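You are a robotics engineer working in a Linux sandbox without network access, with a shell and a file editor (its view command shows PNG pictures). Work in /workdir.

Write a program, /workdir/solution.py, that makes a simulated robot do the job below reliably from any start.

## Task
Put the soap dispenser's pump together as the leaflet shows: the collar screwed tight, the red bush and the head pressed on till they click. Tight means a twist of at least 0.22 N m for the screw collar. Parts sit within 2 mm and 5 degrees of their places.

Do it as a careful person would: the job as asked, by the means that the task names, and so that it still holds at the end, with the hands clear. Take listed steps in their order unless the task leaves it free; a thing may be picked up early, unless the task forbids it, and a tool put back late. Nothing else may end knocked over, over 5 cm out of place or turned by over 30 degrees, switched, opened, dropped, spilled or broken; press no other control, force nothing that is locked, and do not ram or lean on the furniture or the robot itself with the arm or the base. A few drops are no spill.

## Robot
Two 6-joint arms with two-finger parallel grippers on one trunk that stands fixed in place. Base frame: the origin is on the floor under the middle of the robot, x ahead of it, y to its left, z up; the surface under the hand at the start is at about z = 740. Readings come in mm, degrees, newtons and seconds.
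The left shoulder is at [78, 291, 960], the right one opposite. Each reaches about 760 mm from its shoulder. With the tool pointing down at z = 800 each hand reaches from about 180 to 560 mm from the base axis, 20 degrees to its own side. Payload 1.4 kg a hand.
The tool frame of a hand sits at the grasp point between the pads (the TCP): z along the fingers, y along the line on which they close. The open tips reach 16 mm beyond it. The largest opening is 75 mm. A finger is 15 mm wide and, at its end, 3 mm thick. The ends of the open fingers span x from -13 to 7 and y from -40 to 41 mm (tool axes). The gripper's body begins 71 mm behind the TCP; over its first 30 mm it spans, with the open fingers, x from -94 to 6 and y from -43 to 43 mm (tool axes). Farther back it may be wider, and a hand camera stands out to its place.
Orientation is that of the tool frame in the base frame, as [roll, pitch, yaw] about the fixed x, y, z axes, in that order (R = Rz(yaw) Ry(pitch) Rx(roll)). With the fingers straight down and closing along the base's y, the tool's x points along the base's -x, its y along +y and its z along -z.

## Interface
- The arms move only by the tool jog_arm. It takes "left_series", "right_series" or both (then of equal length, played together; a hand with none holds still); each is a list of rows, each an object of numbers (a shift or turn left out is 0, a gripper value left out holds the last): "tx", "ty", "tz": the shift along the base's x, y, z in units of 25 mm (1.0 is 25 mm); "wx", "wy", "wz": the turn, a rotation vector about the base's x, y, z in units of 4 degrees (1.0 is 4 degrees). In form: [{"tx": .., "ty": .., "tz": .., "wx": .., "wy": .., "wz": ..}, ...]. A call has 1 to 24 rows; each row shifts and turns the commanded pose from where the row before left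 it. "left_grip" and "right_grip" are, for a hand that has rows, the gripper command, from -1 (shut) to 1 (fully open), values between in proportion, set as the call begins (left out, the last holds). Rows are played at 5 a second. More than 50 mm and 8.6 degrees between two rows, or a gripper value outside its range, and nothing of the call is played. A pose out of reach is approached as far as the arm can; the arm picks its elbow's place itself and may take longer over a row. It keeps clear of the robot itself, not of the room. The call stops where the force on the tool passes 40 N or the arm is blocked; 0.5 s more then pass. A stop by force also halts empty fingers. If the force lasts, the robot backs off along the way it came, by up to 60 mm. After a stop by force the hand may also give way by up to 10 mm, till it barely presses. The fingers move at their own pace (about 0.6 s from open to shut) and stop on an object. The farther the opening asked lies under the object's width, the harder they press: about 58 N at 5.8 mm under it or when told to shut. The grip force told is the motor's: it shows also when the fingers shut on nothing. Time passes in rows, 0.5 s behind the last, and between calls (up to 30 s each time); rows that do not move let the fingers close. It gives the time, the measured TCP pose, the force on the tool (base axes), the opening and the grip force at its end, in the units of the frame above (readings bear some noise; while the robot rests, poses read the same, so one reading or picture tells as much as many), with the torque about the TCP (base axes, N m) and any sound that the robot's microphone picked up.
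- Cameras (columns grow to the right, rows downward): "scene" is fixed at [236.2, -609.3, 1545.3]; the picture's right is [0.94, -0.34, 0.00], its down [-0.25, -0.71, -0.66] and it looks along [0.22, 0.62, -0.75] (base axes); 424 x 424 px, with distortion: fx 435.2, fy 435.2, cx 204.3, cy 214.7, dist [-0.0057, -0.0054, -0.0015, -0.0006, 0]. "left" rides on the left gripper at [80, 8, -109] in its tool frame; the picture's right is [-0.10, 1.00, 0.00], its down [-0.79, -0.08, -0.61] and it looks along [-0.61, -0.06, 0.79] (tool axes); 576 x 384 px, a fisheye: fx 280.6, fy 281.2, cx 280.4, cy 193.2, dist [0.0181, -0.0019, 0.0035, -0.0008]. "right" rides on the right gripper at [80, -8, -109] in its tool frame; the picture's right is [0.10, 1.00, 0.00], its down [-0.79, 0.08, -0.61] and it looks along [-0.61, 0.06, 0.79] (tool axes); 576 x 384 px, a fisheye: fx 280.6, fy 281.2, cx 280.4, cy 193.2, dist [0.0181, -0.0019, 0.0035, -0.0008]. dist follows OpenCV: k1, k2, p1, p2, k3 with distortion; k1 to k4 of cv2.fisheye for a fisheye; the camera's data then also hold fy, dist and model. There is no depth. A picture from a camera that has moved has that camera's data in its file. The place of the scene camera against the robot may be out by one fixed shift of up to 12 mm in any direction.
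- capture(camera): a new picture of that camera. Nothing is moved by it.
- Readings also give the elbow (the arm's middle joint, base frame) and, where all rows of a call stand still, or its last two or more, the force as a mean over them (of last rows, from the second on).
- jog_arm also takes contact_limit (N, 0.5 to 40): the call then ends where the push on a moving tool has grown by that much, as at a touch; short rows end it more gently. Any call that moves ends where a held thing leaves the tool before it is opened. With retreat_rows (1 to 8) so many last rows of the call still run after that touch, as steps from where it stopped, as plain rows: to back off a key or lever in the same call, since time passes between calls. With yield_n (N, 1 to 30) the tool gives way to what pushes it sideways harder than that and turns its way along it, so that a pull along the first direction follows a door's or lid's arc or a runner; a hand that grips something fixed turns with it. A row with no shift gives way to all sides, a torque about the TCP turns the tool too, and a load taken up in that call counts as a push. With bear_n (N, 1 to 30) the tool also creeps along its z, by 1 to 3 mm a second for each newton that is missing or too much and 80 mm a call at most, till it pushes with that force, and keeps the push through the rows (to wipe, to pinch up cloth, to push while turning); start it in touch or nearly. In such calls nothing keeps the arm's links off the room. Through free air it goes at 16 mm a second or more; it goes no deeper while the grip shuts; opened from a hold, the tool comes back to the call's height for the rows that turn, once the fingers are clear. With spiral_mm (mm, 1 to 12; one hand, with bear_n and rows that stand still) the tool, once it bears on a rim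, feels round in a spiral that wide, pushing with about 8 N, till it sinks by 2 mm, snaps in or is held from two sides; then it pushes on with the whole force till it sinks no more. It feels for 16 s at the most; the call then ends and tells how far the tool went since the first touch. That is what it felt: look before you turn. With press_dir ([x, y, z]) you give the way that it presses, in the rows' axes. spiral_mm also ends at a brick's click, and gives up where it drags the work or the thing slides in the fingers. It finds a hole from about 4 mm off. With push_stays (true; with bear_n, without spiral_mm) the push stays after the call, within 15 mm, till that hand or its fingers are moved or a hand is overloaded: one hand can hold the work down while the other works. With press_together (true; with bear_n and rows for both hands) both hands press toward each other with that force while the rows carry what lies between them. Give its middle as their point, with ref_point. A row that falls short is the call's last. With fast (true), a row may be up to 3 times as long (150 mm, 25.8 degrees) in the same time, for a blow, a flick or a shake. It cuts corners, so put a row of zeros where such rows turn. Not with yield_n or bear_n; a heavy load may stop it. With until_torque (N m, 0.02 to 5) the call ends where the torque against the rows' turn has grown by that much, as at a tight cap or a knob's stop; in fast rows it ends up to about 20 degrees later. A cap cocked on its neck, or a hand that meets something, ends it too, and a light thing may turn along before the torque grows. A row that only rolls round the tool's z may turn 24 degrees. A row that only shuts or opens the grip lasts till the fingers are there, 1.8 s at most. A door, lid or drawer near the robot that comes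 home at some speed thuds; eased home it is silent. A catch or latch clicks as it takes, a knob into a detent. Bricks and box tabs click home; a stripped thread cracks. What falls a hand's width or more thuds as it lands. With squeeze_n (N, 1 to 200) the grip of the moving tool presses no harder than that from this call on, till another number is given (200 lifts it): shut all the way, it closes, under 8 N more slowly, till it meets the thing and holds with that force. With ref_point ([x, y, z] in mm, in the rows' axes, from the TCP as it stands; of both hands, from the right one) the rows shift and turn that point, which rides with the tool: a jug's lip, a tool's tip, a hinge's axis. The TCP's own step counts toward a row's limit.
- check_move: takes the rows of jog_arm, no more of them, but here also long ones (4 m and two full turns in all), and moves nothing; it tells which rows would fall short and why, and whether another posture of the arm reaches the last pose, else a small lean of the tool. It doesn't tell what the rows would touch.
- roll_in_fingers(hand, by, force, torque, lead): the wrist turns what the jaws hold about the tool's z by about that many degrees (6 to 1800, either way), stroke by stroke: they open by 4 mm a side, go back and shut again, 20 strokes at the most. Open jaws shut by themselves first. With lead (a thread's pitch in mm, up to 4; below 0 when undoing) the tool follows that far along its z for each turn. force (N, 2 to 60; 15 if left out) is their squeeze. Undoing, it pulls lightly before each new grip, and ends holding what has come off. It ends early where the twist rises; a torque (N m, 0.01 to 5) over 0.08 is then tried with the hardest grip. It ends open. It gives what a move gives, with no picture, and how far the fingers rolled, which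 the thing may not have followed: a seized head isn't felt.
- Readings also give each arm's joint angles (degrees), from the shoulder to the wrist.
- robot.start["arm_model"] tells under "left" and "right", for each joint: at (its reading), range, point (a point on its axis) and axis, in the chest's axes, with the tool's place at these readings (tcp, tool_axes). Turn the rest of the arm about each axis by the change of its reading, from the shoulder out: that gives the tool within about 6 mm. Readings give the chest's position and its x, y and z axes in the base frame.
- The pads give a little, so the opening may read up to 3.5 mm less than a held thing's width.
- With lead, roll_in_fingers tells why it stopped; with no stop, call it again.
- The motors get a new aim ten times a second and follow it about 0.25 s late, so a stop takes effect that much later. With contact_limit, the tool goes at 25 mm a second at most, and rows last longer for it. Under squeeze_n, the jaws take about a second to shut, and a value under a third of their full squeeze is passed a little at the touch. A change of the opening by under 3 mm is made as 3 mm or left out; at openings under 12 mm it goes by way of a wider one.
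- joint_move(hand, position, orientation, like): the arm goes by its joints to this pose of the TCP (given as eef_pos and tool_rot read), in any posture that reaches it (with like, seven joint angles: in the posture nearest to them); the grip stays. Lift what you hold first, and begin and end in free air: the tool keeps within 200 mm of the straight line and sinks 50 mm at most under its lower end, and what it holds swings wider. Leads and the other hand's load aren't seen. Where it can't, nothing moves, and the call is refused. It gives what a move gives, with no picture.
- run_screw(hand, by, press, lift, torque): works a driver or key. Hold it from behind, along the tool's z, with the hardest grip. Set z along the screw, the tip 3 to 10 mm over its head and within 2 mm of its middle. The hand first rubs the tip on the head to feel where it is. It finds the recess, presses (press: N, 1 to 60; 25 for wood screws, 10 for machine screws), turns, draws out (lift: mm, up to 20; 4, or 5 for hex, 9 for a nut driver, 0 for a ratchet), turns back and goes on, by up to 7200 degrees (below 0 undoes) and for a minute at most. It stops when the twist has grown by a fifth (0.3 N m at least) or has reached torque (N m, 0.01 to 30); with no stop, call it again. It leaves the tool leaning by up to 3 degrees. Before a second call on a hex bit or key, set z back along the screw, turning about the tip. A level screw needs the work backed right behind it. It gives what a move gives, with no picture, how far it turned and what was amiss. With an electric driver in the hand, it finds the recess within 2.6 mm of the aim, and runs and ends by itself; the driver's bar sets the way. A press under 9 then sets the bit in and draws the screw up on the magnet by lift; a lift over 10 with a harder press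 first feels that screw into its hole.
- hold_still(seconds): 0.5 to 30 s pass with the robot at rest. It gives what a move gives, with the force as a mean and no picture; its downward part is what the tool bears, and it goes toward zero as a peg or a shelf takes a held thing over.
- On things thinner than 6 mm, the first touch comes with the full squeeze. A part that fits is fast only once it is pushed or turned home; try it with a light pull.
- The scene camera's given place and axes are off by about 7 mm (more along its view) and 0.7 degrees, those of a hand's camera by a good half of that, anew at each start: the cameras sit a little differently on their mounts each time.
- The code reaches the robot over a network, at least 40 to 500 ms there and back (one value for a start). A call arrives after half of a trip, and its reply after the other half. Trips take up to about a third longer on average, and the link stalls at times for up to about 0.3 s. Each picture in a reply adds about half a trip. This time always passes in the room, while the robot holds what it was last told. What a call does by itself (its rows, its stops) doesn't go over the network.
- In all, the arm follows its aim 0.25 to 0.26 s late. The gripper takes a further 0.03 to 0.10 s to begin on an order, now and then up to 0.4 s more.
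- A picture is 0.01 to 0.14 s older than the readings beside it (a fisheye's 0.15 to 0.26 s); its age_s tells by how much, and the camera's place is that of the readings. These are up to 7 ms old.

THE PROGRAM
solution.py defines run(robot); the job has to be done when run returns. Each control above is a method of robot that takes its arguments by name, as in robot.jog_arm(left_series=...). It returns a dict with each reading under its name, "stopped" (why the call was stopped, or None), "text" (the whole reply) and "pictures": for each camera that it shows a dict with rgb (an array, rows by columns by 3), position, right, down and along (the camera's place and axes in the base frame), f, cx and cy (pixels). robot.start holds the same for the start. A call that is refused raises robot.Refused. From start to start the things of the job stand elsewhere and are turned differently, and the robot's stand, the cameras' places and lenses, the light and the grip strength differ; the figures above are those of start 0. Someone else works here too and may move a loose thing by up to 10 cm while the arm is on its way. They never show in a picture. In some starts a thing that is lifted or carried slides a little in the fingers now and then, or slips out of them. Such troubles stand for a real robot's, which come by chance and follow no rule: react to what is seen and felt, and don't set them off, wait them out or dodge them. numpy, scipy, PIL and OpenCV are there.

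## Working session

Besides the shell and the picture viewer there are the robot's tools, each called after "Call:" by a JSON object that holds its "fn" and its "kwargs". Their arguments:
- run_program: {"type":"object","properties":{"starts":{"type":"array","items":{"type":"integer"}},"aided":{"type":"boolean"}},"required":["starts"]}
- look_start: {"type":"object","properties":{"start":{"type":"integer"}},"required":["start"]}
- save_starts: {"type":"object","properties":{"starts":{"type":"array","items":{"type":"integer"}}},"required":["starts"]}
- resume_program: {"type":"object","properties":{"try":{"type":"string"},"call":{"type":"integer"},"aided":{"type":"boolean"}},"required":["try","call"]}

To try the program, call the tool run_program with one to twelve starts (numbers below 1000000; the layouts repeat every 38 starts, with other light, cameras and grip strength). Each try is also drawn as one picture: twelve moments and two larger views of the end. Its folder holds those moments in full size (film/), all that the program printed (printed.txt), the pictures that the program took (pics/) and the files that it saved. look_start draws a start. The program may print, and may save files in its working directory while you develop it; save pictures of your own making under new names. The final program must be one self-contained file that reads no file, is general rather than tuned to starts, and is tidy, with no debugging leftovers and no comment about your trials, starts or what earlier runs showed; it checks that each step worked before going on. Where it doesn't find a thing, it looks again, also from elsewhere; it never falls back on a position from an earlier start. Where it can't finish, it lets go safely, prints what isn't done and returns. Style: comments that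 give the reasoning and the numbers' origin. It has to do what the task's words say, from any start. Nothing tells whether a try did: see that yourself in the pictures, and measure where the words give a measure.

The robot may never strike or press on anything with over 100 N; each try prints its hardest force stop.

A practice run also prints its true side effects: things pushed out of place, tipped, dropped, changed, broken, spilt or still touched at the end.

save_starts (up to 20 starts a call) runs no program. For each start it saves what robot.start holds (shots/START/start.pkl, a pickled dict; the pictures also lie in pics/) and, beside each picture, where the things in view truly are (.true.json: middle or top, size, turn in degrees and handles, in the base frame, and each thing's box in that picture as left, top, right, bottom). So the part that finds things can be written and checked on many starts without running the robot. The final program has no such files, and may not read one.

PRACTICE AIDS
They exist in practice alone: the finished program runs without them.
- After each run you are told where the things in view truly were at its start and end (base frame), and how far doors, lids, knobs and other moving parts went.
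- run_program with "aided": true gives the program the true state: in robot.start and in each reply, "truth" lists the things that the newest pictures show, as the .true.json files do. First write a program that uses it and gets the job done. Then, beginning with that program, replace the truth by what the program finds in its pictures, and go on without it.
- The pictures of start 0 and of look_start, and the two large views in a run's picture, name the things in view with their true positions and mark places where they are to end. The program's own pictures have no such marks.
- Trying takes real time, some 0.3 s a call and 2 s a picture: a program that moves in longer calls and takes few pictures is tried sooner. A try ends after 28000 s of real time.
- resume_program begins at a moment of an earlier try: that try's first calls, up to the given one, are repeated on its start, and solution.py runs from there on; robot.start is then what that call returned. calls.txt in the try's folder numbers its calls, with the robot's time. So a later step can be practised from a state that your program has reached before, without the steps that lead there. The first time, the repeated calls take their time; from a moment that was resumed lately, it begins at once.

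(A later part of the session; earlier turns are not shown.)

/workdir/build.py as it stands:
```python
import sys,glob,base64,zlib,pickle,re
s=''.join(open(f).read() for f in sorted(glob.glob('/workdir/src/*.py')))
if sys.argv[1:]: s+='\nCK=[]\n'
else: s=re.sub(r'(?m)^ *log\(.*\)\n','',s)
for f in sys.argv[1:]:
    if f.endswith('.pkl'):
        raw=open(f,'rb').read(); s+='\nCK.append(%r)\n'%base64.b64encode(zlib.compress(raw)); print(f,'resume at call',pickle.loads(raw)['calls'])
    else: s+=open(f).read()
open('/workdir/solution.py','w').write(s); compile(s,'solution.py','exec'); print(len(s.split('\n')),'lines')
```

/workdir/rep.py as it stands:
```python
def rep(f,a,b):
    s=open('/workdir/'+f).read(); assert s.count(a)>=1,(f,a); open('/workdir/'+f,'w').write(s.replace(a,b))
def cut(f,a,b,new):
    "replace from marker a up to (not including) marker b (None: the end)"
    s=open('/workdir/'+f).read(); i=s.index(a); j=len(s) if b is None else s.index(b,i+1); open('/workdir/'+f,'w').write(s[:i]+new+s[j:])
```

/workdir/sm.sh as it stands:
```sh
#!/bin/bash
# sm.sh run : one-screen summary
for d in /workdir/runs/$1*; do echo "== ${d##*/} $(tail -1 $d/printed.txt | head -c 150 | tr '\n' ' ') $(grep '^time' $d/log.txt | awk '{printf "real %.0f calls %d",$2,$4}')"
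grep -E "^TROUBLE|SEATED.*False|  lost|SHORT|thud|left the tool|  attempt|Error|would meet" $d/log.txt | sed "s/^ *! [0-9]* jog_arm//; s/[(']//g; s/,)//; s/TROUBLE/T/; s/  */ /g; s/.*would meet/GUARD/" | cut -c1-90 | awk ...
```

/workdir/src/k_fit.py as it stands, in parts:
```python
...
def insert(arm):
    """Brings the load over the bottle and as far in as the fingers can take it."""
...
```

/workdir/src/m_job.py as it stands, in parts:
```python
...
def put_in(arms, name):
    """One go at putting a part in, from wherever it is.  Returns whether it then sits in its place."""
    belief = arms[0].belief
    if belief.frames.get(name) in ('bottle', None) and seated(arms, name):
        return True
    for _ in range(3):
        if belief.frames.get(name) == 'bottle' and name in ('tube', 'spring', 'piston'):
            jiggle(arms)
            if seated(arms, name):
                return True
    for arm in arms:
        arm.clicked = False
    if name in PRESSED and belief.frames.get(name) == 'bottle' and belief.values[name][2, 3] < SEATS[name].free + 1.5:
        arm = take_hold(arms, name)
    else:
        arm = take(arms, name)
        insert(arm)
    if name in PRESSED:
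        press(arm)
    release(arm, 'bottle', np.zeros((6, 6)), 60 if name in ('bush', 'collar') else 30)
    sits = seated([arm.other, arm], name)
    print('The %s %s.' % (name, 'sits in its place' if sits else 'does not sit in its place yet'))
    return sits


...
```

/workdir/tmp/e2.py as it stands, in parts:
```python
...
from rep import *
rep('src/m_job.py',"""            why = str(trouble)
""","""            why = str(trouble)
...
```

Call:
{"fn": "run_program", "kwargs": {"starts": [388,389,391,396,406,407,408,411], "aided": true}}

```text
start 388: the program ran to its end; ended at 895 s after 580 calls; force stops 0; side effects: none; picture: runs/068_start388/film.png
truly, at the start (base frame, mm): soap dispenser middle [549.0, 10.0, 811.0], turned 177.0 degrees; seal ring middle [552.0, -155.0, 745.0], turned -140.0 degrees; pump barrel middle [445.0, 340.0, 780.0], turned 176.0 degrees; dip tube middle [455.0, -298.0, 789.0], turned -90.0 degrees; valve ball middle [382.0, 198.0, 746.0], turned 35.0 degrees; pump spring middle [390.0, -325.0, 758.0], turned 102.0 degrees; pump piston middle [455.0, -234.0, 785.0], turned -90.0 degrees; guide bush middle [431.0, 37.0, 747.0], turned 168.0 degrees; screw collar middle [368.0, 25.0, 751.0], turned -78.0 degrees; pump head middle [545.0, 217.0, 753.0], turned -34.0 degrees; drying board middle [474.0, 196.0, 771.0], turned -92.0 degrees; drying board middle [455.0, -170.0, 777.0], turned -90.0 degrees
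truly, at the end (base frame, mm): soap dispenser middle [350.0, -75.0, 811.0], turned 156.0 degrees; pump barrel middle [349.0, -74.0, 858.0], turned 114.0 degrees; pump piston middle [349.0, -74.0, 903.0], turned -76.0 degrees; guide bush middle [349.0, -74.0, 900.0], turned 144.0 degrees; screw collar middle [350.0, -75.0, 880.0], turned -75.0 degrees; pump head middle [336.0, -72.0, 937.0], turned -98.0 degrees; drying board middle [455.0, -170.0, 777.0], turned -90.0 degrees; drying board middle [474.0, 196.0, 771.0], turned -92.0 degrees
The ring sits in its place.
The barrel sits in its place.
The tube sits in its place.
The ball sits in its place.
The spring sits in its place.
The piston sits in its place.
The bush sits in its place.
The collar sits in its place.
The head sits in its place.
The pump is put together.

start 389: the program ran to its end; ended at 880 s after 584 calls; force stops 0; side effects: none; picture: runs/068_start389/film.png
truly, at the start (base frame, mm): soap dispenser middle [371.0, -128.0, 811.0], turned 92.0 degrees; seal ring middle [536.0, -44.0, 745.0], turned 139.0 degrees; pump barrel middle [413.0, -13.0, 780.0], turned 157.0 degrees; dip tube middle [468.0, -374.0, 789.0], turned -90.0 degrees; pump spring middle [587.0, -259.0, 758.0], turned -125.0 degrees; pump piston middle [468.0, -310.0, 785.0], turned -90.0 degrees; guide bush middle [529.0, 147.0, 759.0], turned -34.0 degrees; screw collar middle [586.0, -115.0, 751.0], turned -46.0 degrees; pump head middle [579.0, 327.0, 753.0], turned 8.0 degrees; drying board middle [468.0, -246.0, 777.0], turned -90.0 degrees; drying board middle [476.0, 217.0, 771.0], turned -81.0 degrees
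truly, at the end (base frame, mm): soap dispenser middle [334.0, 18.0, 811.0], turned 113.0 degrees; pump barrel middle [334.0, 19.0, 858.0], turned 153.0 degrees; pump piston middle [334.0, 19.0, 903.0], turned -56.0 degrees; guide bush middle [334.0, 19.0, 900.0], turned -64.0 degrees; screw collar middle [334.0, 18.0, 880.0], turned -27.0 degrees; pump head middle [336.0, 6.0, 937.0], turned 10.0 degrees; drying board middle [468.0, -246.0, 777.0], turned -90.0 degrees; drying board middle [476.0, 219.0, 771.0], turned -81.0 degrees
The ring sits in its place.
The barrel sits in its place.
The tube sits in its place.
The ball sits in its place.
The spring sits in its place.
The piston sits in its place.
The bush sits in its place.
The collar sits in its place.
The head sits in its place.
The pump is put together.

start 391: the program ran to its end; ended at 877 s after 555 calls; force stops 0; side effects: none; picture: runs/068_start391/film.png
truly, at the start (base frame, mm): soap dispenser middle [395.0, -52.0, 811.0], turned -170.0 degrees; seal ring middle [597.0, -441.0, 745.0], turned 37.0 degrees; pump barrel middle [647.0, 138.0, 780.0], turned 159.0 degrees; dip tube middle [554.0, -344.0, 789.0], turned -92.0 degrees; pump spring middle [476.0, -100.0, 758.0], turned 11.0 degrees; pump piston middle [556.0, -280.0, 785.0], turned -92.0 degrees; guide bush middle [647.0, 278.0, 747.0], turned -141.0 degrees; screw collar middle [452.0, -246.0, 751.0], turned -88.0 degrees; pump head middle [448.0, 136.0, 762.0], turned 3.0 degrees; drying board middle [486.0, 144.0, 771.0], turned -59.0 degrees
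truly, at the end (base frame, mm): soap dispenser middle [394.0, -52.0, 811.0], turned -170.0 degrees; pump barrel middle [394.0, -52.0, 858.0], turned 125.0 degrees; pump piston middle [394.0, -52.0, 903.0], turned -57.0 degrees; guide bush middle [394.0, -52.0, 900.0], turned 175.0 degrees; screw collar middle [394.0, -52.0, 880.0], turned -62.0 degrees; pump head middle [381.0, -52.0, 938.0], turned -92.0 degrees; drying board middle [486.0, 144.0, 771.0], turned -59.0 degrees; drying board middle [558.0, -216.0, 777.0], turned -92.0 degrees
The ring sits in its place.
The barrel sits in its place.
The tube sits in its place.
The ball sits in its place.
The spring sits in its place.
The piston sits in its place.
The bush sits in its place.
The collar sits in its place.
Backing off, as the head is not where it was.
The head sits in its place.
The pump is put together.

start 396: the program ran to its end; ended at 1050 s after 638 calls; force stops 0; side effects: none; picture: runs/068_start396/film.png
truly, at the start (base frame, mm): soap dispenser middle [532.0, 15.0, 811.0], turned -86.0 degrees; seal ring middle [415.0, -35.0, 745.0], turned -110.0 degrees; pump barrel middle [460.0, 367.0, 780.0], turned 98.0 degrees; dip tube middle [460.0, -398.0, 789.0], turned -90.0 degrees; valve ball middle [367.0, 272.0, 746.0], turned 18.0 degrees; pump spring middle [534.0, -378.0, 758.0], turned -132.0 degrees; pump piston middle [461.0, -334.0, 785.0], turned -90.0 degrees; guide bush middle [366.0, -207.0, 747.0], turned -112.0 degrees; screw collar middle [498.0, -209.0, 763.0], turned 11.0 degrees; pump head middle [378.0, 24.0, 753.0], turned -91.0 degrees; drying board middle [455.0, 200.0, 771.0], turned -90.0 degrees; drying board middle [461.0, -270.0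, 777.0], turned -90.0 degrees
truly, at the end (base frame, mm): soap dispenser middle [323.0, -53.0, 811.0], turned -99.0 degrees; pump barrel middle [323.0, -53.0, 858.0], turned 5.0 degrees; pump piston middle [323.0, -53.0, 903.0], turned -45.0 degrees; guide bush middle [323.0, -53.0, 900.0], turned -84.0 degrees; screw collar middle [323.0, -53.0, 880.0], turned 27.0 degrees; pump head middle [311.0, -47.0, 937.0], turned -115.0 degrees; drying board middle [461.0, -270.0, 777.0], turned -90.0 degrees; drying board middle [455.0, 200.0, 771.0], turned -90.0 degrees
Backing off, as the ring is not where it was.
The ring sits in its place.
The barrel sits in its place.
The tube sits in its place.
The ball sits in its place.
The spring sits in its place.
The piston sits in its place.
The bush sits in its place.
The collar sits in its place.
The head sits in its place.
The pump is put together.

start 406: the program ran to its end; ended at 829 s after 539 calls; force stops 0; side effects: none; picture: runs/068_start406/film.png
truly, at the start (base frame, mm): soap dispenser middle [287.0, 138.0, 811.0], turned 97.0 degrees; seal ring middle [562.0, 66.0, 745.0], turned -58.0 degrees; pump barrel middle [437.0, 479.0, 780.0], turned -2.0 degrees; dip tube middle [448.0, -265.0, 789.0], turned -90.0 degrees; valve ball middle [423.0, 205.0, 758.0], turned -18.0 degrees; pump spring middle [376.0, -19.0, 758.0], turned 80.0 degrees; pump piston middle [447.0, -201.0, 785.0], turned -90.0 degrees; guide bush middle [537.0, -7.0, 747.0], turned -30.0 degrees; screw collar middle [392.0, -250.0, 759.0], turned -169.0 degrees; pump head middle [419.0, 156.0, 765.0], turned 110.0 degrees; drying board middle [384.0, 227.0, 771.0], turned -90.0 degrees; drying board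 middle [447.0, -137.0, 777.0], turned -90.0 degrees
truly, at the end (base frame, mm): soap dispenser middle [307.0, 21.0, 811.0], turned 25.0 degrees; pump barrel middle [306.0, 21.0, 858.0], turned -82.0 degrees; pump piston middle [306.0, 22.0, 903.0], turned -50.0 degrees; guide bush middle [306.0, 21.0, 900.0], turned -17.0 degrees; screw collar middle [307.0, 21.0, 880.0], turned -144.0 degrees; pump head middle [319.0, 19.0, 937.0], turned 81.0 degrees; drying board middle [384.0, 227.0, 771.0], turned -90.0 degrees; drying board middle [447.0, -137.0, 777.0], turned -90.0 degrees
The ring sits in its place.
The barrel sits in its place.
The tube sits in its place.
The ball sits in its place.
The spring sits in its place.
The piston sits in its place.
The bush sits in its place.
The collar sits in its place.
The head sits in its place.
The pump is put together.

start 407: the program ran to its end; ended at 936 s after 595 calls; force stops 0; side effects: none; picture: runs/068_start407/film.png
truly, at the start (base frame, mm): soap dispenser middle [392.0, 78.0, 811.0], turned -65.0 degrees; seal ring middle [307.0, -163.0, 745.0], turned 156.0 degrees; pump barrel middle [574.0, 339.0, 780.0], turned 145.0 degrees; dip tube middle [546.0, -355.0, 789.0], turned -95.0 degrees; valve ball middle [423.0, 184.0, 746.0], turned 54.0 degrees; pump spring middle [468.0, -397.0, 758.0], turned 37.0 degrees; pump piston middle [552.0, -291.0, 785.0], turned -95.0 degrees; guide bush middle [526.0, 200.0, 759.0], turned 101.0 degrees; screw collar middle [503.0, -20.0, 751.0], turned 113.0 degrees; pump head middle [604.0, 58.0, 753.0], turned -27.0 degrees; drying board middle [501.0, 212.0, 771.0], turned -93.0 degrees; drying board middle [558.0, -227.0, 777.0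], turned -95.0 degrees
truly, at the end (base frame, mm): soap dispenser middle [354.0, -1.0, 811.0], turned -69.0 degrees; pump barrel middle [353.0, -1.0, 858.0], turned 94.0 degrees; pump piston middle [353.0, -1.0, 903.0], turned -57.0 degrees; guide bush middle [353.0, -1.0, 900.0], turned 62.0 degrees; screw collar middle [354.0, -1.0, 880.0], turned 122.0 degrees; pump head middle [340.0, 1.0, 937.0], turned -99.0 degrees; drying board middle [501.0, 212.0, 771.0], turned -93.0 degrees; drying board middle [557.0, -227.0, 777.0], turned -96.0 degrees
Backing off, as stopped in row 6 (left hand): the held thing left the tool.
The ring sits in its place.
The barrel sits in its place.
The tube sits in its place.
The ball sits in its place.
The spring sits in its place.
The piston sits in its place.
The bush sits in its place.
The collar sits in its place.
The head sits in its place.
The pump is put together.

start 408: the program ran to its end; ended at 994 s after 615 calls; force stops 0; side effects: none; picture: runs/068_start408/film.png
truly, at the start (base frame, mm): soap dispenser middle [463.0, -124.0, 811.0], turned 94.0 degrees; seal ring middle [398.0, -286.0, 757.0], turned -158.0 degrees; pump barrel middle [391.0, -139.0, 780.0], turned -94.0 degrees; dip tube middle [384.0, -467.0, 789.0], turned -85.0 degrees; valve ball middle [502.0, 246.0, 746.0], turned -104.0 degrees; pump spring middle [344.0, -463.0, 770.0], turned 9.0 degrees; pump piston middle [377.0, -403.0, 785.0], turned -85.0 degrees; guide bush middle [317.0, 39.0, 759.0], turned -107.0 degrees; screw collar middle [290.0, -189.0, 751.0], turned -99.0 degrees; pump head middle [553.0, -144.0, 753.0], turned -161.0 degrees; drying board middle [371.0, -340.0, 777.0], turned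 -85.0 degrees; drying board middle [346.0, -15.0, 771.0], turned -98.0 degrees
truly, at the end (base frame, mm): soap dispenser middle [449.0, 0.0, 811.0], turned 113.0 degrees; pump barrel middle [448.0, 0.0, 858.0], turned -84.0 degrees; pump piston middle [448.0, 0.0, 903.0], turned -42.0 degrees; guide bush middle [448.0, 0.0, 900.0], turned -97.0 degrees; screw collar middle [449.0, 0.0, 880.0], turned -97.0 degrees; pump head middle [435.0, 1.0, 937.0], turned -94.0 degrees; drying board middle [373.0, -339.0, 777.0], turned -85.0 degrees; drying board middle [346.0, -15.0, 771.0], turned -98.0 degrees
The ring sits in its place.
The barrel sits in its place.
The tube sits in its place.
The ball sits in its place.
The spring sits in its place.
The piston sits in its place.
The bush sits in its place.
The collar sits in its place.
The head sits in its place.
The pump is put together.

start 411: the program ran to its end; ended at 1003 s after 593 calls; force stops 0; side effects: none; picture: runs/068_start411/film.png
truly, at the start (base frame, mm): soap dispenser middle [467.0, 150.0, 811.0], turned -49.0 degrees; seal ring middle [567.0, 115.0, 745.0], turned -167.0 degrees; pump barrel middle [499.0, 268.0, 792.0], turned 118.0 degrees; dip tube middle [570.0, -223.0, 789.0], turned -89.0 degrees; pump spring middle [536.0, -176.0, 770.0], turned -97.0 degrees; pump piston middle [570.0, -159.0, 785.0], turned -89.0 degrees; guide bush middle [444.0, 496.0, 747.0], turned 175.0 degrees; screw collar middle [417.0, -205.0, 751.0], turned 42.0 degrees; pump head middle [406.0, 258.0, 753.0], turned -48.0 degrees; drying board middle [473.0, 341.0, 771.0], turned -80.0 degrees
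truly, at the end (base frame, mm): soap dispenser middle [356.0, 1.0, 811.0], turned -76.0 degrees; pump barrel middle [356.0, 1.0, 858.0], turned 68.0 degrees; pump piston middle [356.0, 1.0, 903.0], turned -60.0 degrees; guide bush middle [356.0, 1.0, 900.0], turned 94.0 degrees; screw collar middle [356.0, 1.0, 880.0], turned 78.0 degrees; pump head middle [343.0, 2.0, 937.0], turned -94.0 degrees; drying board middle [473.0, 341.0, 771.0], turned -80.0 degrees; drying board middle [569.0, -95.0, 777.0], turned -90.0 degrees
The ring sits in its place.
The barrel sits in its place.
The tube sits in its place.
The ball sits in its place.
The spring sits in its place.
The piston sits in its place.
The bush sits in its place.
The collar sits in its place.
The head sits in its place.
The pump is put together.
```

```bash
cd /workdir && ./sm.sh 068; cat > tmp/e3.py <<'E'
import sys; sys.path.insert(0,'/workdir')
from rep import *
rep('src/m_job.py',"""    print('The %s %s.' % (name, 'sits in its place' if sits else 'does not sit in its place yet'))
""","""    if not sits:
        print('The %s does not sit in its place yet.' % name)
""")
E
python3 tmp/e3.py; for d in runs/068*; do echo $d snaps $(grep -c "heard: snap" $d/log.txt) dips $(grep -c "dipped" $d/log.txt) lined $(grep -c "lined up" $d/log.txt) $(grep "   tighten" $d/log.txt | tail -1); done; grep -B12 -A14 "left the tool" runs/068_start407/log.txt | grep -v "fit \|look #" | cut -c1-160 | head -30
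```

```text
== 068_start388 The pump is put together.  real 1606 calls 580
== 068_start389 The pump is put together.  real 1476 calls 584
== 068_start391 The pump is put together.  real 1408 calls 555
   1x T head the head is not where it was
== 068_start396 The pump is put together.  real 1715 calls 638
   1x T ring the ring is not where it was
== 068_start406 The pump is put together.  real 1456 calls 539
== 068_start407 The pump is put together.  real 1486 calls 595
   1x  stopped in row 6 left hand): the held thing left the tool; the commanded pose is now the 
   1x T ) stopped in row 6 left hand): the held thing left the tool
   1x  lost bottle 0.0
== 068_start408 The pump is put together.  real 1727 calls 615
== 068_start411 The pump is put together.  real 1511 calls 593
runs/068_start388 snaps 2 dips 11 lined 11 tighten 1.0 (0.53, 0.45) 5.47227650451493
runs/068_start389 snaps 2 dips 11 lined 11 tighten 1.0 (0.49, 0.33) 6.17355396375151
runs/068_start391 snaps 2 dips 10 lined 11 tighten 1.0 (0.5, 0.41) 2.805698208852557
runs/068_start396 snaps 2 dips 16 lined 12 tighten 1.2 (0.51, 0.39) 10.789942476890893
runs/068_start406 snaps 2 dips 10 lined 11 tighten 1.2 (0.5, 0.44) 14.073375464759863
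runs/068_start407 snaps 2 dips 11 lined 11 tighten 1.0 (0.52, 0.36) 7.679387598258085
runs/068_start408 snaps 2 dips 12 lined 11 tighten 1.0 (0.49, 0.39) 7.440774429265254
runs/068_start411 snaps 2 dips 11 lined 11 tighten 1.0 (0.49, 0.45) 5.225594575055489
   at grip [ 0.7  -0.16  0.41  0.16  0.5   0.48]
   shut 32.5 32.9
   ! 45 jog_arm stopped in row 6 (left hand): the held thing left the tool; the commanded pose is now the measured one | stopped in row 6 (left hand): the held 
TROUBLE () stopped in row 6 (left hand): the held thing left the tool
   lost bottle 0.0
```

```bash
cd /workdir && python3 build.py dev_hooks.py dev_run.py
```

```text
2897 lines
```

Call:
{"fn": "run_program", "kwargs": {"starts": [397,398,404,409,410,412,414,417], "aided": true}}

```text
start 397: the program ran to its end; ended at 1080 s after 640 calls; force stops 0; side effects: none; picture: runs/069_start397/film.png
truly, at the start (base frame, mm): soap dispenser middle [665.0, 121.0, 811.0], turned 171.0 degrees; seal ring middle [545.0, -71.0, 745.0], turned -108.0 degrees; pump barrel middle [574.0, 306.0, 780.0], turned 30.0 degrees; dip tube middle [436.0, -361.0, 789.0], turned -89.0 degrees; valve ball middle [416.0, 261.0, 746.0], turned 103.0 degrees; pump spring middle [398.0, -238.0, 770.0], turned 34.0 degrees; pump piston middle [435.0, -297.0, 785.0], turned -89.0 degrees; guide bush middle [577.0, 89.0, 747.0], turned 138.0 degrees; screw collar middle [365.0, -419.0, 751.0], turned -32.0 degrees; pump head middle [492.0, 336.0, 753.0], turned -2.0 degrees; drying board middle [505.0, 150.0, 771.0], turned -90.0 degrees; drying board middle [434.0, -233.0, 777.0], turned -89.0 degrees
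truly, at the end (base frame, mm): soap dispenser middle [354.0, -7.0, 811.0], turned 150.0 degrees; pump barrel middle [354.0, -7.0, 858.0], turned -28.0 degrees; pump piston middle [354.0, -7.0, 903.0], turned -56.0 degrees; guide bush middle [354.0, -7.0, 900.0], turned 96.0 degrees; screw collar middle [354.0, -7.0, 880.0], turned 10.0 degrees; pump head middle [341.0, -7.0, 937.0], turned -88.0 degrees; drying board middle [434.0, -233.0, 777.0], turned -89.0 degrees; drying board middle [505.0, 150.0, 771.0], turned -90.0 degrees
Backing off, as the tube is not where it was.
The pump is put together.

start 398: the program ran to its end; ended at 911 s after 541 calls; force stops 0; side effects: none; picture: runs/069_start398/film.png
truly, at the start (base frame, mm): soap dispenser middle [315.0, 117.0, 811.0], turned -43.0 degrees; seal ring middle [589.0, 77.0, 745.0], turned -96.0 degrees; pump barrel middle [518.0, 123.0, 780.0], turned -24.0 degrees; dip tube middle [349.0, -286.0, 789.0], turned -79.0 degrees; valve ball middle [371.0, 248.0, 746.0], turned -21.0 degrees; pump spring middle [552.0, -131.0, 758.0], turned -17.0 degrees; pump piston middle [337.0, -223.0, 785.0], turned -79.0 degrees; guide bush middle [382.0, 215.0, 747.0], turned 80.0 degrees; screw collar middle [239.0, -80.0, 751.0], turned 48.0 degrees; pump head middle [550.0, 345.0, 753.0], turned 105.0 degrees; drying board middle [326.0, -160.0, 777.0], turned -79.0 degrees; drying board middle [455.0, 250.0, 771.0], turned -90.0 degrees
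truly, at the end (base frame, mm): soap dispenser middle [316.0, 116.0, 811.0], turned -45.0 degrees; pump barrel middle [316.0, 116.0, 858.0], turned -71.0 degrees; pump piston middle [316.0, 116.0, 903.0], turned -43.0 degrees; guide bush middle [316.0, 116.0, 900.0], turned 47.0 degrees; screw collar middle [316.0, 116.0, 880.0], turned -151.0 degrees; pump head middle [327.0, 109.0, 937.0], turned 58.0 degrees; drying board middle [325.0, -160.0, 777.0], turned -80.0 degrees; drying board middle [455.0, 250.0, 771.0], turned -90.0 degrees
The pump is put together.

start 404: the program ran to its end; ended at 1582 s after 774 calls; force stops 0; side effects: none; picture: runs/069_start404/film.png
truly, at the start (base frame, mm): soap dispenser middle [550.0, -267.0, 811.0], turned 83.0 degrees; seal ring middle [642.0, -344.0, 745.0], turned -135.0 degrees; pump barrel middle [337.0, 306.0, 780.0], turned -96.0 degrees; dip tube middle [456.0, -424.0, 789.0], turned -90.0 degrees; valve ball middle [451.0, 85.0, 758.0], turned -162.0 degrees; pump spring middle [490.0, -90.0, 758.0], turned -85.0 degrees; pump piston middle [455.0, -360.0, 785.0], turned -90.0 degrees; guide bush middle [461.0, 165.0, 747.0], turned 102.0 degrees; screw collar middle [366.0, -207.0, 751.0], turned 177.0 degrees; pump head middle [374.0, 9.0, 753.0], turned -29.0 degrees; drying board middle [399.0, 170.0, 771.0], turned -73.0 degrees; drying board middle [455.0, -296.0, 777.0], turned -90.0 degrees
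truly, at the end (base frame, mm): soap dispenser middle [324.0, -81.0, 811.0], turned 109.0 degrees; pump barrel middle [323.0, -80.0, 858.0], turned 174.0 degrees; pump piston middle [323.0, -80.0, 903.0], turned -49.0 degrees; guide bush middle [323.0, -80.0, 900.0], turned 33.0 degrees; screw collar middle [324.0, -81.0, 880.0], turned -176.0 degrees; pump head middle [321.0, -93.0, 937.0], turned -10.0 degrees; drying board middle [454.0, -296.0, 777.0], turned -90.0 degrees; drying board middle [399.0, 170.0, 771.0], turned -73.0 degrees
The tube does not sit in its place yet.
Backing off, as the tube is not where it was.
Backing off, as the tube is not where it was.
The pump is put together.

start 409: the program ran to its end; ended at 897 s after 591 calls; force stops 0; side effects: none; picture: runs/069_start409/film.png
truly, at the start (base frame, mm): soap dispenser middle [327.0, 64.0, 811.0], turned -51.0 degrees; seal ring middle [518.0, -278.0, 752.0], turned -158.0 degrees; pump barrel middle [424.0, 390.0, 792.0], turned -75.0 degrees; dip tube middle [467.0, -318.0, 789.0], turned -88.0 degrees; pump spring middle [526.0, 25.0, 758.0], turned 84.0 degrees; pump piston middle [465.0, -254.0, 785.0], turned -88.0 degrees; guide bush middle [495.0, 101.0, 747.0], turned 144.0 degrees; screw collar middle [535.0, -189.0, 751.0], turned -45.0 degrees; pump head middle [345.0, 296.0, 753.0], turned -65.0 degrees; drying board middle [413.0, 279.0, 771.0], turned -111.0 degrees; drying board middle [463.0, -190.0, 777.0], turned -88.0 degrees; leaflet middle [701.0, 139.0, 873.0], turned -87.0 degrees
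truly, at the end (base frame, mm): soap dispenser middle [326.0, 63.0, 811.0], turned -52.0 degrees; pump barrel middle [325.0, 64.0, 858.0], turned -127.0 degrees; pump piston middle [325.0, 64.0, 903.0], turned -37.0 degrees; guide bush middle [325.0, 64.0, 900.0], turned 130.0 degrees; screw collar middle [326.0, 63.0, 880.0], turned 1.0 degrees; pump head middle [317.0, 73.0, 937.0], turned -136.0 degrees; drying board middle [413.0, 279.0, 771.0], turned -111.0 degrees; drying board middle [463.0, -190.0, 777.0], turned -88.0 degrees
The pump is put together.

start 410: the program ran to its end; ended at 920 s after 597 calls; force stops 0; side effects: none; picture: runs/069_start410/film.png
truly, at the start (base frame, mm): soap dispenser middle [333.0, -193.0, 811.0], turned 91.0 degrees; seal ring middle [552.0, -360.0, 745.0], turned 118.0 degrees; pump barrel middle [554.0, 3.0, 780.0], turned -111.0 degrees; dip tube middle [437.0, -403.0, 789.0], turned -91.0 degrees; valve ball middle [381.0, 235.0, 746.0], turned -77.0 degrees; pump spring middle [400.0, -95.0, 758.0], turned 167.0 degrees; pump piston middle [438.0, -339.0, 785.0], turned -91.0 degrees; guide bush middle [501.0, -73.0, 747.0], turned 134.0 degrees; screw collar middle [540.0, -148.0, 751.0], turned 144.0 degrees; pump head middle [261.0, 74.0, 753.0], turned 109.0 degrees; drying board middle [315.0, 70.0, 771.0], turned -82.0 degrees; drying board middle [438.0, -275.0, 777.0], turned -91.0 degrees
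truly, at the end (base frame, mm): soap dispenser middle [423.0, 30.0, 811.0], turned 116.0 degrees; pump barrel middle [423.0, 29.0, 858.0], turned -116.0 degrees; pump piston middle [423.0, 30.0, 903.0], turned -58.0 degrees; guide bush middle [423.0, 29.0, 900.0], turned 143.0 degrees; screw collar middle [423.0, 30.0, 880.0], turned 159.0 degrees; pump head middle [418.0, 42.0, 937.0], turned -159.0 degrees; drying board middle [438.0, -275.0, 777.0], turned -91.0 degrees; drying board middle [315.0, 70.0, 771.0], turned -82.0 degrees
The pump is put together.

start 412: the program ran to its end; ended at 1152 s after 725 calls; force stops 0; side effects: none; picture: runs/069_start412/film.png
truly, at the start (base frame, mm): soap dispenser middle [544.0, 17.0, 811.0], turned -159.0 degrees; seal ring middle [414.0, 18.0, 745.0], turned -115.0 degrees; pump barrel middle [556.0, 268.0, 753.0], turned 97.0 degrees; dip tube middle [438.0, -343.0, 789.0], turned -89.0 degrees; pump spring middle [359.0, -122.0, 758.0], turned 150.0 degrees; pump piston middle [436.0, -279.0, 785.0], turned -89.0 degrees; guide bush middle [366.0, 208.0, 747.0], turned -72.0 degrees; screw collar middle [532.0, -110.0, 751.0], turned 134.0 degrees; pump head middle [373.0, 283.0, 753.0], turned 148.0 degrees; drying board middle [455.0, 200.0, 771.0], turned -90.0 degrees; drying board middle [435.0, -215.0, 777.0], turned -89.0 degrees
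truly, at the end (base frame, mm): soap dispenser middle [331.0, -21.0, 811.0], turned 178.0 degrees; pump barrel middle [330.0, -21.0, 858.0], turned 54.0 degrees; pump piston middle [330.0, -21.0, 903.0], turned -51.0 degrees; guide bush middle [330.0, -21.0, 900.0], turned -106.0 degrees; screw collar middle [331.0, -21.0, 880.0], turned 138.0 degrees; pump head middle [342.0, -25.0, 937.0], turned 72.0 degrees; drying board middle [435.0, -215.0, 777.0], turned -89.0 degrees; drying board middle [455.0, 200.0, 771.0], turned -90.0 degrees
The tube does not sit in its place yet.
Backing off, as the tube is not where it was.
Backing off, as the tube is not where it was.
The pump is put together.

start 414: the program ran to its end; ended at 941 s after 617 calls; force stops 0; side effects: none; picture: runs/069_start414/film.png
truly, at the start (base frame, mm): soap dispenser middle [461.0, 66.0, 811.0], turned -171.0 degrees; seal ring middle [667.0, -278.0, 745.0], turned 117.0 degrees; pump barrel middle [423.0, 217.0, 780.0], turned -133.0 degrees; dip tube middle [505.0, -298.0, 789.0], turned -90.0 degrees; pump spring middle [443.0, -246.0, 758.0], turned -107.0 degrees; pump piston middle [505.0, -234.0, 785.0], turned -90.0 degrees; guide bush middle [589.0, 340.0, 759.0], turned 13.0 degrees; screw collar middle [411.0, -101.0, 751.0], turned 176.0 degrees; pump head middle [549.0, 49.0, 753.0], turned 169.0 degrees; drying board middle [584.0, 254.0, 771.0], turned -79.0 degrees
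truly, at the end (base frame, mm): soap dispenser middle [360.0, -1.0, 811.0], turned 170.0 degrees; pump barrel middle [360.0, -1.0, 858.0], turned 168.0 degrees; pump piston middle [360.0, -1.0, 903.0], turned -66.0 degrees; guide bush middle [360.0, -1.0, 900.0], turned -25.0 degrees; screw collar middle [360.0, -1.0, 880.0], turned 177.0 degrees; pump head middle [360.0, 12.0, 937.0], turned -178.0 degrees; drying board middle [504.0, -170.0, 777.0], turned -90.0 degrees; drying board middle [583.0, 254.0, 771.0], turned -78.0 degrees
The pump is put together.

start 417: the program ran to its end; ended at 915 s after 573 calls; force stops 0; side effects: none; picture: runs/069_start417/film.png
truly, at the start (base frame, mm): soap dispenser middle [550.0, 259.0, 811.0], turned -170.0 degrees; seal ring middle [528.0, -65.0, 757.0], turned 42.0 degrees; pump barrel middle [487.0, 469.0, 780.0], turned -54.0 degrees; dip tube middle [482.0, -249.0, 789.0], turned -91.0 degrees; pump spring middle [467.0, -309.0, 758.0], turned -83.0 degrees; pump piston middle [482.0, -185.0, 785.0], turned -91.0 degrees; guide bush middle [520.0, 83.0, 747.0], turned -88.0 degrees; screw collar middle [437.0, 90.0, 751.0], turned 104.0 degrees; pump head middle [351.0, 338.0, 753.0], turned -90.0 degrees; drying board middle [418.0, 284.0, 771.0], turned -96.0 degrees; drying board middle [483.0, -121.0, 777.0], turned -91.0 degrees
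truly, at the end (base frame, mm): soap dispenser middle [356.0, -1.0, 811.0], turned 151.0 degrees; pump barrel middle [356.0, -2.0, 858.0], turned -127.0 degrees; pump piston middle [356.0, -1.0, 903.0], turned -71.0 degrees; guide bush middle [356.0, -2.0, 900.0], turned -119.0 degrees; screw collar middle [356.0, -1.0, 880.0], turned 69.0 degrees; pump head middle [348.0, 9.0, 937.0], turned -142.0 degrees; drying board middle [418.0, 284.0, 771.0], turned -96.0 degrees; drying board middle [483.0, -121.0, 777.0], turned -91.0 degrees
Backing off, as the ring has slid in the fingers.
The pump is put together.
```

```bash
cd /workdir; for s in 404 412; do echo == $s; awk '/CHECKPOINT tube/{f=1} /CHECKPOINT ball/{f=0} f' runs/069_start$s/log.txt | grep -v "fit \|look #\|still\|try \|at grip\|bottle  belief\|in hand" | cut -c1-150; awk '/CHECKPOINT ball/{f=1} /CHECKPOINT bush/{f=0} f' runs/069_start$s/log.txt | grep "peer\|seated\|piston  belief" | cut -c1-150; done
```

```text
== 404
CHECKPOINT tube call 150 real 457 cpu 81
   locate tube 2 0.93
      tube    belief [ 457.52 -424.6   789.29] tilt 0.7 sd [1.44 1.33 1.28] truth [456.0, -424.0, 789.0] 0 [754.0, 824.0]
grasp tube right cost 5.2 opening 30 pitch 15
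   shut 15.4 10.3
   lined up 0.6 [1.01 0.38 5.42] tilt 0.7
   dipped [-0.04 -0.91 -4.5 ] [1.  0.2 1.7]
   lower [ 0.41 -0.16 -0.89] [2.2 0.9 1.7]
   lower [ 0.57 -0.1  -0.41] [1.7 0.5 0.9]
   lower [0.8  0.08 0.21] [ 0.4 -0.1  1.1]
   lower [ 0.01 -0.56  0.09] [0.7 0.3 0.8]
   lower [0.85 0.09 0.97] [1.4 0.3 0. ]
   lined up 0.6 [0.97 0.61 4.12] tilt 0.4
   dipped [ 0.27 -1.33 -2.27] [-3.3 -2.  -0.4]
   in [ 0.27 -1.33 -0.27] [-3.3 -2.  -0.4]
   seated tube [False, True] [-0.22  0.7  91.93] tilt 1.9
   peer tube 0.49 40.900566 57.54086 78.02401
SEATED tube False
      tube    belief [321.44 -77.92 868.01] tilt 0.1 sd [1.19 1.12 0.6 ] truth [318.0, -79.0, 859.0] 5 [823.0, 894.0]
   seated tube [True, False] [ 3.68 -0.8  98.01] tilt 3.1
   peer tube 0.48 41.21148 56.784622 76.38861
SEATED tube False
      tube    belief [321.51 -77.87 874.06] tilt 0.1 sd [1.18 1.11 0.6 ] truth [318.0, -79.0, 859.0] 5 [823.0, 894.0]
grasp barrel right cost 4.8 opening 45.5 pitch 15
   shut 32.6 13.1
   seated tube [None, False] [ 1.89 -0.21 95.8 ] tilt 0.1
   peer tube 0.46 55.057884 64.207214 80.855576
SEATED tube False
      tube    belief [321.77 -78.76 871.97] tilt 0.1 sd [1.16 1.1  0.59] truth [319.0, -80.0, 859.0] 5 [823.0, 894.0]
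grasp barrel right cost 4.8 opening 45.5 pitch 15
   shut 31.7 16.4
   seated tube [False, None] [ 1.76  0.02 95.8 ] tilt 0.1
   peer tube 0.48 44.73889 64.00279 83.49074
SEATED tube False
      tube    belief [321.88 -78.49 872.04] tilt 0.1 sd [1.15 1.09 0.58] truth [321.0, -79.0, 859.0] 5 [823.0, 894.0]
grasp barrel right cost 4.9 opening 45.5 pitch 15
   shut 31.7 15.9
   seated tube [None, False] [ 1.67  0.11 95.8 ] tilt 0.1
   peer tube 0.45 53.522736 64.35805 84.2653
SEATED tube False
      tube    belief [322.19 -78.82 872.17] tilt 0.1 sd [1.15 1.09 0.58] truth [321.0, -79.0, 859.0] 5 [823.0, 894.0]
grasp tube right cost 5.0 opening 30 pitch 15
TROUBLE ('tube',) the tube is not where it was
   seated tube [False, None] [ 1.39  0.27 95.8 ] tilt 0.1
   peer tube 0.47 45.89666 65.309944 83.5314
SEATED tube False
      tube    belief [322.17 -78.71 872.22] tilt 0.1 sd [1.15 1.09 0.57] truth [321.0, -79.0, 859.0] 5 [823.0, 894.0]
grasp barrel right cost 5.5 opening 45.5 pitch 15
   shut 31.9 8.2
   seated tube [False, None] [ 2.11  0.02 95.8 ] tilt 0.2
   peer tube 0.49 39.544697 58.71788 80.807274
SEATED tube False
      tube    belief [322.02 -78.56 872.  ] tilt 0.2 sd [1.15 1.09 0.57] truth [321.0, -79.0, 859.0] 5 [823.0, 894.0]
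grasp barrel right cost 4.9 opening 45.5 pitch 15
   shut 31.0 14.7
   seated tube [None, True] [ 0.41 -0.34 92.06] tilt 2.0
   peer tube 0.46 55.173203 67.89285 85.00459
SEATED tube False
      tube    belief [322.13 -78.91 868.32] tilt 0.2 sd [1.14 1.09 0.56] truth [321.0, -79.0, 859.0] 5 [823.0, 894.0]
grasp barrel right cost 4.9 opening 45.5 pitch 15
   shut 31.7 8.2
   seated tube [None, False] [ 1.09 -0.22 95.8 ] tilt 0.2
   peer tube 0.45 60.621075 71.59076 88.651695
SEATED tube False
      tube    belief [321.94 -79.35 872.14] tilt 0.2 sd [1.14 1.09 0.56] truth [321.0, -79.0, 859.0] 5 [823.0, 894.0]
grasp tube right cost 4.9 opening 30 pitch 15
TROUBLE ('tube',) the tube is not where it was
   seated tube [None, True] [ 0.15 -0.44 91.99] tilt 2.1
   peer tube 0.46 53.81376 65.44462 83.43005
SEATED tube False
      tube    belief [321.97 -79.31 868.31] tilt 0.2 sd [1.14 1.09 0.56] truth [321.0, -79.0, 859.0] 5 [823.0, 894.0]
grasp barrel right cost 5.6 opening 45.5 pitch 15
   shut 31.7 16.8
   seated tube [None, True] [-0.02  0.37 91.89] tilt 1.9
   peer tube 0.46 55.694923 68.45802 88.05145
SEATED tube False
      tube    belief [321.59 -79.02 868.26] tilt 0.2 sd [1.14 1.09 0.56] truth [321.0, -79.0, 859.0] 5 [823.0, 895.0]
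grasp barrel right cost 4.9 opening 45.5 pitch 15
   shut 31.7 13.2
   seated tube [None, False] [ 0.64 -0.56 95.8 ] tilt 0.2
   peer tube 0.53 6.2214384 7.982811 49.15895
SEATED tube True
      tube    belief [322.49 -79.67 800.39] tilt 0.2 sd [1.14 1.09 0.56] truth [325.0, -81.0, 799.0] 0 [764.0, 834.0]
   seated ball [False, False] [  0.8    0.07 161.8 ] tilt 0.1
   peer ball -0.02 9.450373 3.0892873 38.296246
   seated spring [False, False] [ -0.12  -0.15 137.8 ] tilt 0.1
   peer spring 0.01 6.078958 14.987547 47.50329
      piston  belief [ 456.14 -358.86  785.68] tilt 0.6 sd [1.1  0.9  0.47] truth [455.0, -360.0, 785.0] 0 [752.0, 819.0]
   seated piston [True, True] [  0.04  -0.27 129.98] tilt 0.9
      piston  belief [324.72 -79.98 905.06] tilt 0.9 sd [0.88 0.83 0.43] truth [325.0, -83.0, 903.0] 0 [870.0, 937.0]
== 412
CHECKPOINT tube call 161 real 436 cpu 83
   locate tube 2 0.91
      tube    belief [ 443.53 -342.37  788.4 ] tilt 0.6 sd [1.7  1.27 1.13] truth [438.0, -343.0, 789.0] 0 [754.0, 824.0]
grasp tube right cost 5.5 opening 30 pitch 15
   shut 15.1 13.8
   lined up 0.6 [0.4  0.66 4.72] tilt 0.5
   dipped [-1.17 -1.22 -6.89] [0.5 0.9 0.9]
   lower [-0.75 -0.56 -2.59] [2.8 2.5 1.8]
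   lower [-0.77 -0.72 -0.49] [2.3 3.2 1. ]
   lower [-0.77 -1.21 -0.72] [1.7 1.1 1.2]
   lower [-0.2  -0.82  1.47] [-0.6  0.   1.7]
   lined up 0.6 [1.01 1.05 4.49] tilt 0.5
   dipped [0.12 0.32 1.54] [-2.6 -2.   0.6]
   dipped [ 2.28 -0.67  1.6 ] [-1.3 -1.5  2.1]
   lined up 0.6 [1.11 0.92 4.08] tilt 0.5
   dipped [0.57 0.33 1.41] [-3.2 -4.   1.5]
   dipped [0.77 0.23 1.51] [-1.3 -1.2  1.5]
   dipped [-1.15 -1.38 -0.32] [-0.9 -0.8  1.7]
   in [-1.15 -1.38  1.68] [-0.9 -0.8  1.7]
   seated tube [False, False] [ 0.53 -0.16 95.8 ] tilt 0.1
   peer tube 0.48 44.15161 53.26797 68.97637
SEATED tube False
      tube    belief [332.92 -18.12 871.69] tilt 0.1 sd [1.11 1.13 0.57] truth [328.0, -17.0, 859.0] 5 [823.0, 895.0]
   seated tube [True, None] [-0.09  0.45 95.28] tilt 0.2
   peer tube 0.48 43.357407 52.636772 70.19879
SEATED tube False
      tube    belief [332.95 -17.95 871.17] tilt 0.1 sd [1.11 1.12 0.57] truth [328.0, -17.0, 859.0] 5 [823.0, 895.0]
grasp barrel right cost 5.1 opening 45.5 pitch 15
   shut 31.9 10.6
   seated tube [None, False] [ 0.7   0.17 95.8 ] tilt 0.2
   peer tube 0.49 43.211952 53.81056 65.543686
SEATED tube False
      tube    belief [333.24 -17.53 871.88] tilt 0.2 sd [1.1  1.11 0.56] truth [328.0, -18.0, 859.0] 5 [823.0, 895.0]
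grasp barrel right cost 5.2 opening 45.5 pitch 15
   shut 31.7 15.9
   seated tube [None, True] [ 1.07  0.27 91.62] tilt 2.2
   peer tube 0.48 43.19511 53.92981 75.78461
SEATED tube False
      tube    belief [333.38 -17.5  867.71] tilt 0.2 sd [1.1  1.1  0.56] truth [328.0, -18.0, 859.0] 5 [823.0, 895.0]
grasp barrel right cost 5.1 opening 45.5 pitch 15
   shut 32.3 8.9
   seated tube [None, False] [ 1.03  0.37 95.8 ] tilt 0.3
   peer tube 0.50 42.61497 53.042725 66.40985
SEATED tube False
      tube    belief [333.57 -17.36 871.93] tilt 0.3 sd [1.1  1.1  0.55] truth [328.0, -18.0, 859.0] 5 [823.0, 895.0]
grasp tube right cost 5.5 opening 30 pitch 15
TROUBLE ('tube',) the tube is not where it was
   seated tube [None, True] [ 0.43 -0.08 91.48] tilt 1.6
   peer tube 0.50 39.774647 56.287037 71.29748
SEATED tube False
      tube    belief [333.53 -17.24 867.6 ] tilt 0.3 sd [1.1  1.1  0.55] truth [328.0, -18.0, 859.0] 5 [823.0, 895.0]
grasp barrel left cost 5.9 opening 45.5 pitch 15
   shut 31.9 13.0
   seated tube [None, False] [ 0.29  0.7  95.8 ] tilt 0.3
   peer tube 0.50 34.356274 47.596745 64.57211
SEATED tube False
      tube    belief [333.29 -17.11 871.8 ] tilt 0.3 sd [1.09 1.1  0.55] truth [328.0, -18.0, 859.0] 5 [823.0, 895.0]
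grasp barrel right cost 5.1 opening 45.5 pitch 15
   shut 32.1 10.9
   seated tube [None, False] [ 0.9   0.29 95.8 ] tilt 0.3
   peer tube 0.48 47.568787 56.01097 71.91822
SEATED tube False
      tube    belief [333.42 -17.26 871.81] tilt 0.3 sd [1.09 1.1  0.55] truth [328.0, -18.0, 859.0] 5 [823.0, 895.0]
grasp barrel right cost 5.1 opening 45.5 pitch 15
   shut 31.5 8.6
   seated tube [False, None] [ 1.17  0.3  95.8 ] tilt 0.3
   peer tube 0.50 42.144417 53.257538 68.74704
SEATED tube False
      tube    belief [333.61 -17.34 871.84] tilt 0.3 sd [1.09 1.1  0.55] truth [328.0, -18.0, 859.0] 5 [823.0, 895.0]
grasp tube right cost 5.5 opening 30 pitch 15
TROUBLE ('tube',) the tube is not where it was
   seated tube [None, False] [ 0.61  0.51 95.8 ] tilt 0.3
   peer tube 0.48 40.220367 52.474274 72.13071
SEATED tube False
      tube    belief [333.71 -17.35 871.85] tilt 0.3 sd [1.08 1.09 0.54] truth [328.0, -18.0, 859.0] 5 [823.0, 895.0]
grasp barrel left cost 5.7 opening 45.5 pitch 15
   shut 31.3 8.6
   seated tube [False, False] [ 0.43 -0.53 95.8 ] tilt 0.3
   peer tube 0.53 7.7314315 6.2190332 55.47874
SEATED tube True
      tube    belief [334.04 -18.07 800.01] tilt 0.3 sd [1.09 1.09 0.54] truth [331.0, -20.0, 799.0] 0 [764.0, 834.0]
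   seated ball [False, False] [  0.77  -0.19 161.8 ] tilt 0.3
   peer ball -0.10 10.166178 5.4547853 38.638123
   seated spring [False, False] [  0.94  -0.35 137.8 ] tilt 0.3
   peer spring 0.01 6.566533 14.436486 48.925476
      piston  belief [ 440.54 -276.96  785.8 ] tilt 0.8 sd [1.21 0.84 0.47] truth [436.0, -279.0, 785.0] 0 [752.0, 819.0]
   seated piston [True, True] [  0.66  -1.18 130.59] tilt 0.5
      piston  belief [333.6  -19.14 905.24] tilt 0.5 sd [0.8  0.81 0.43] truth [331.0, -21.0, 903.0] 0 [870.0, 937.0]
```

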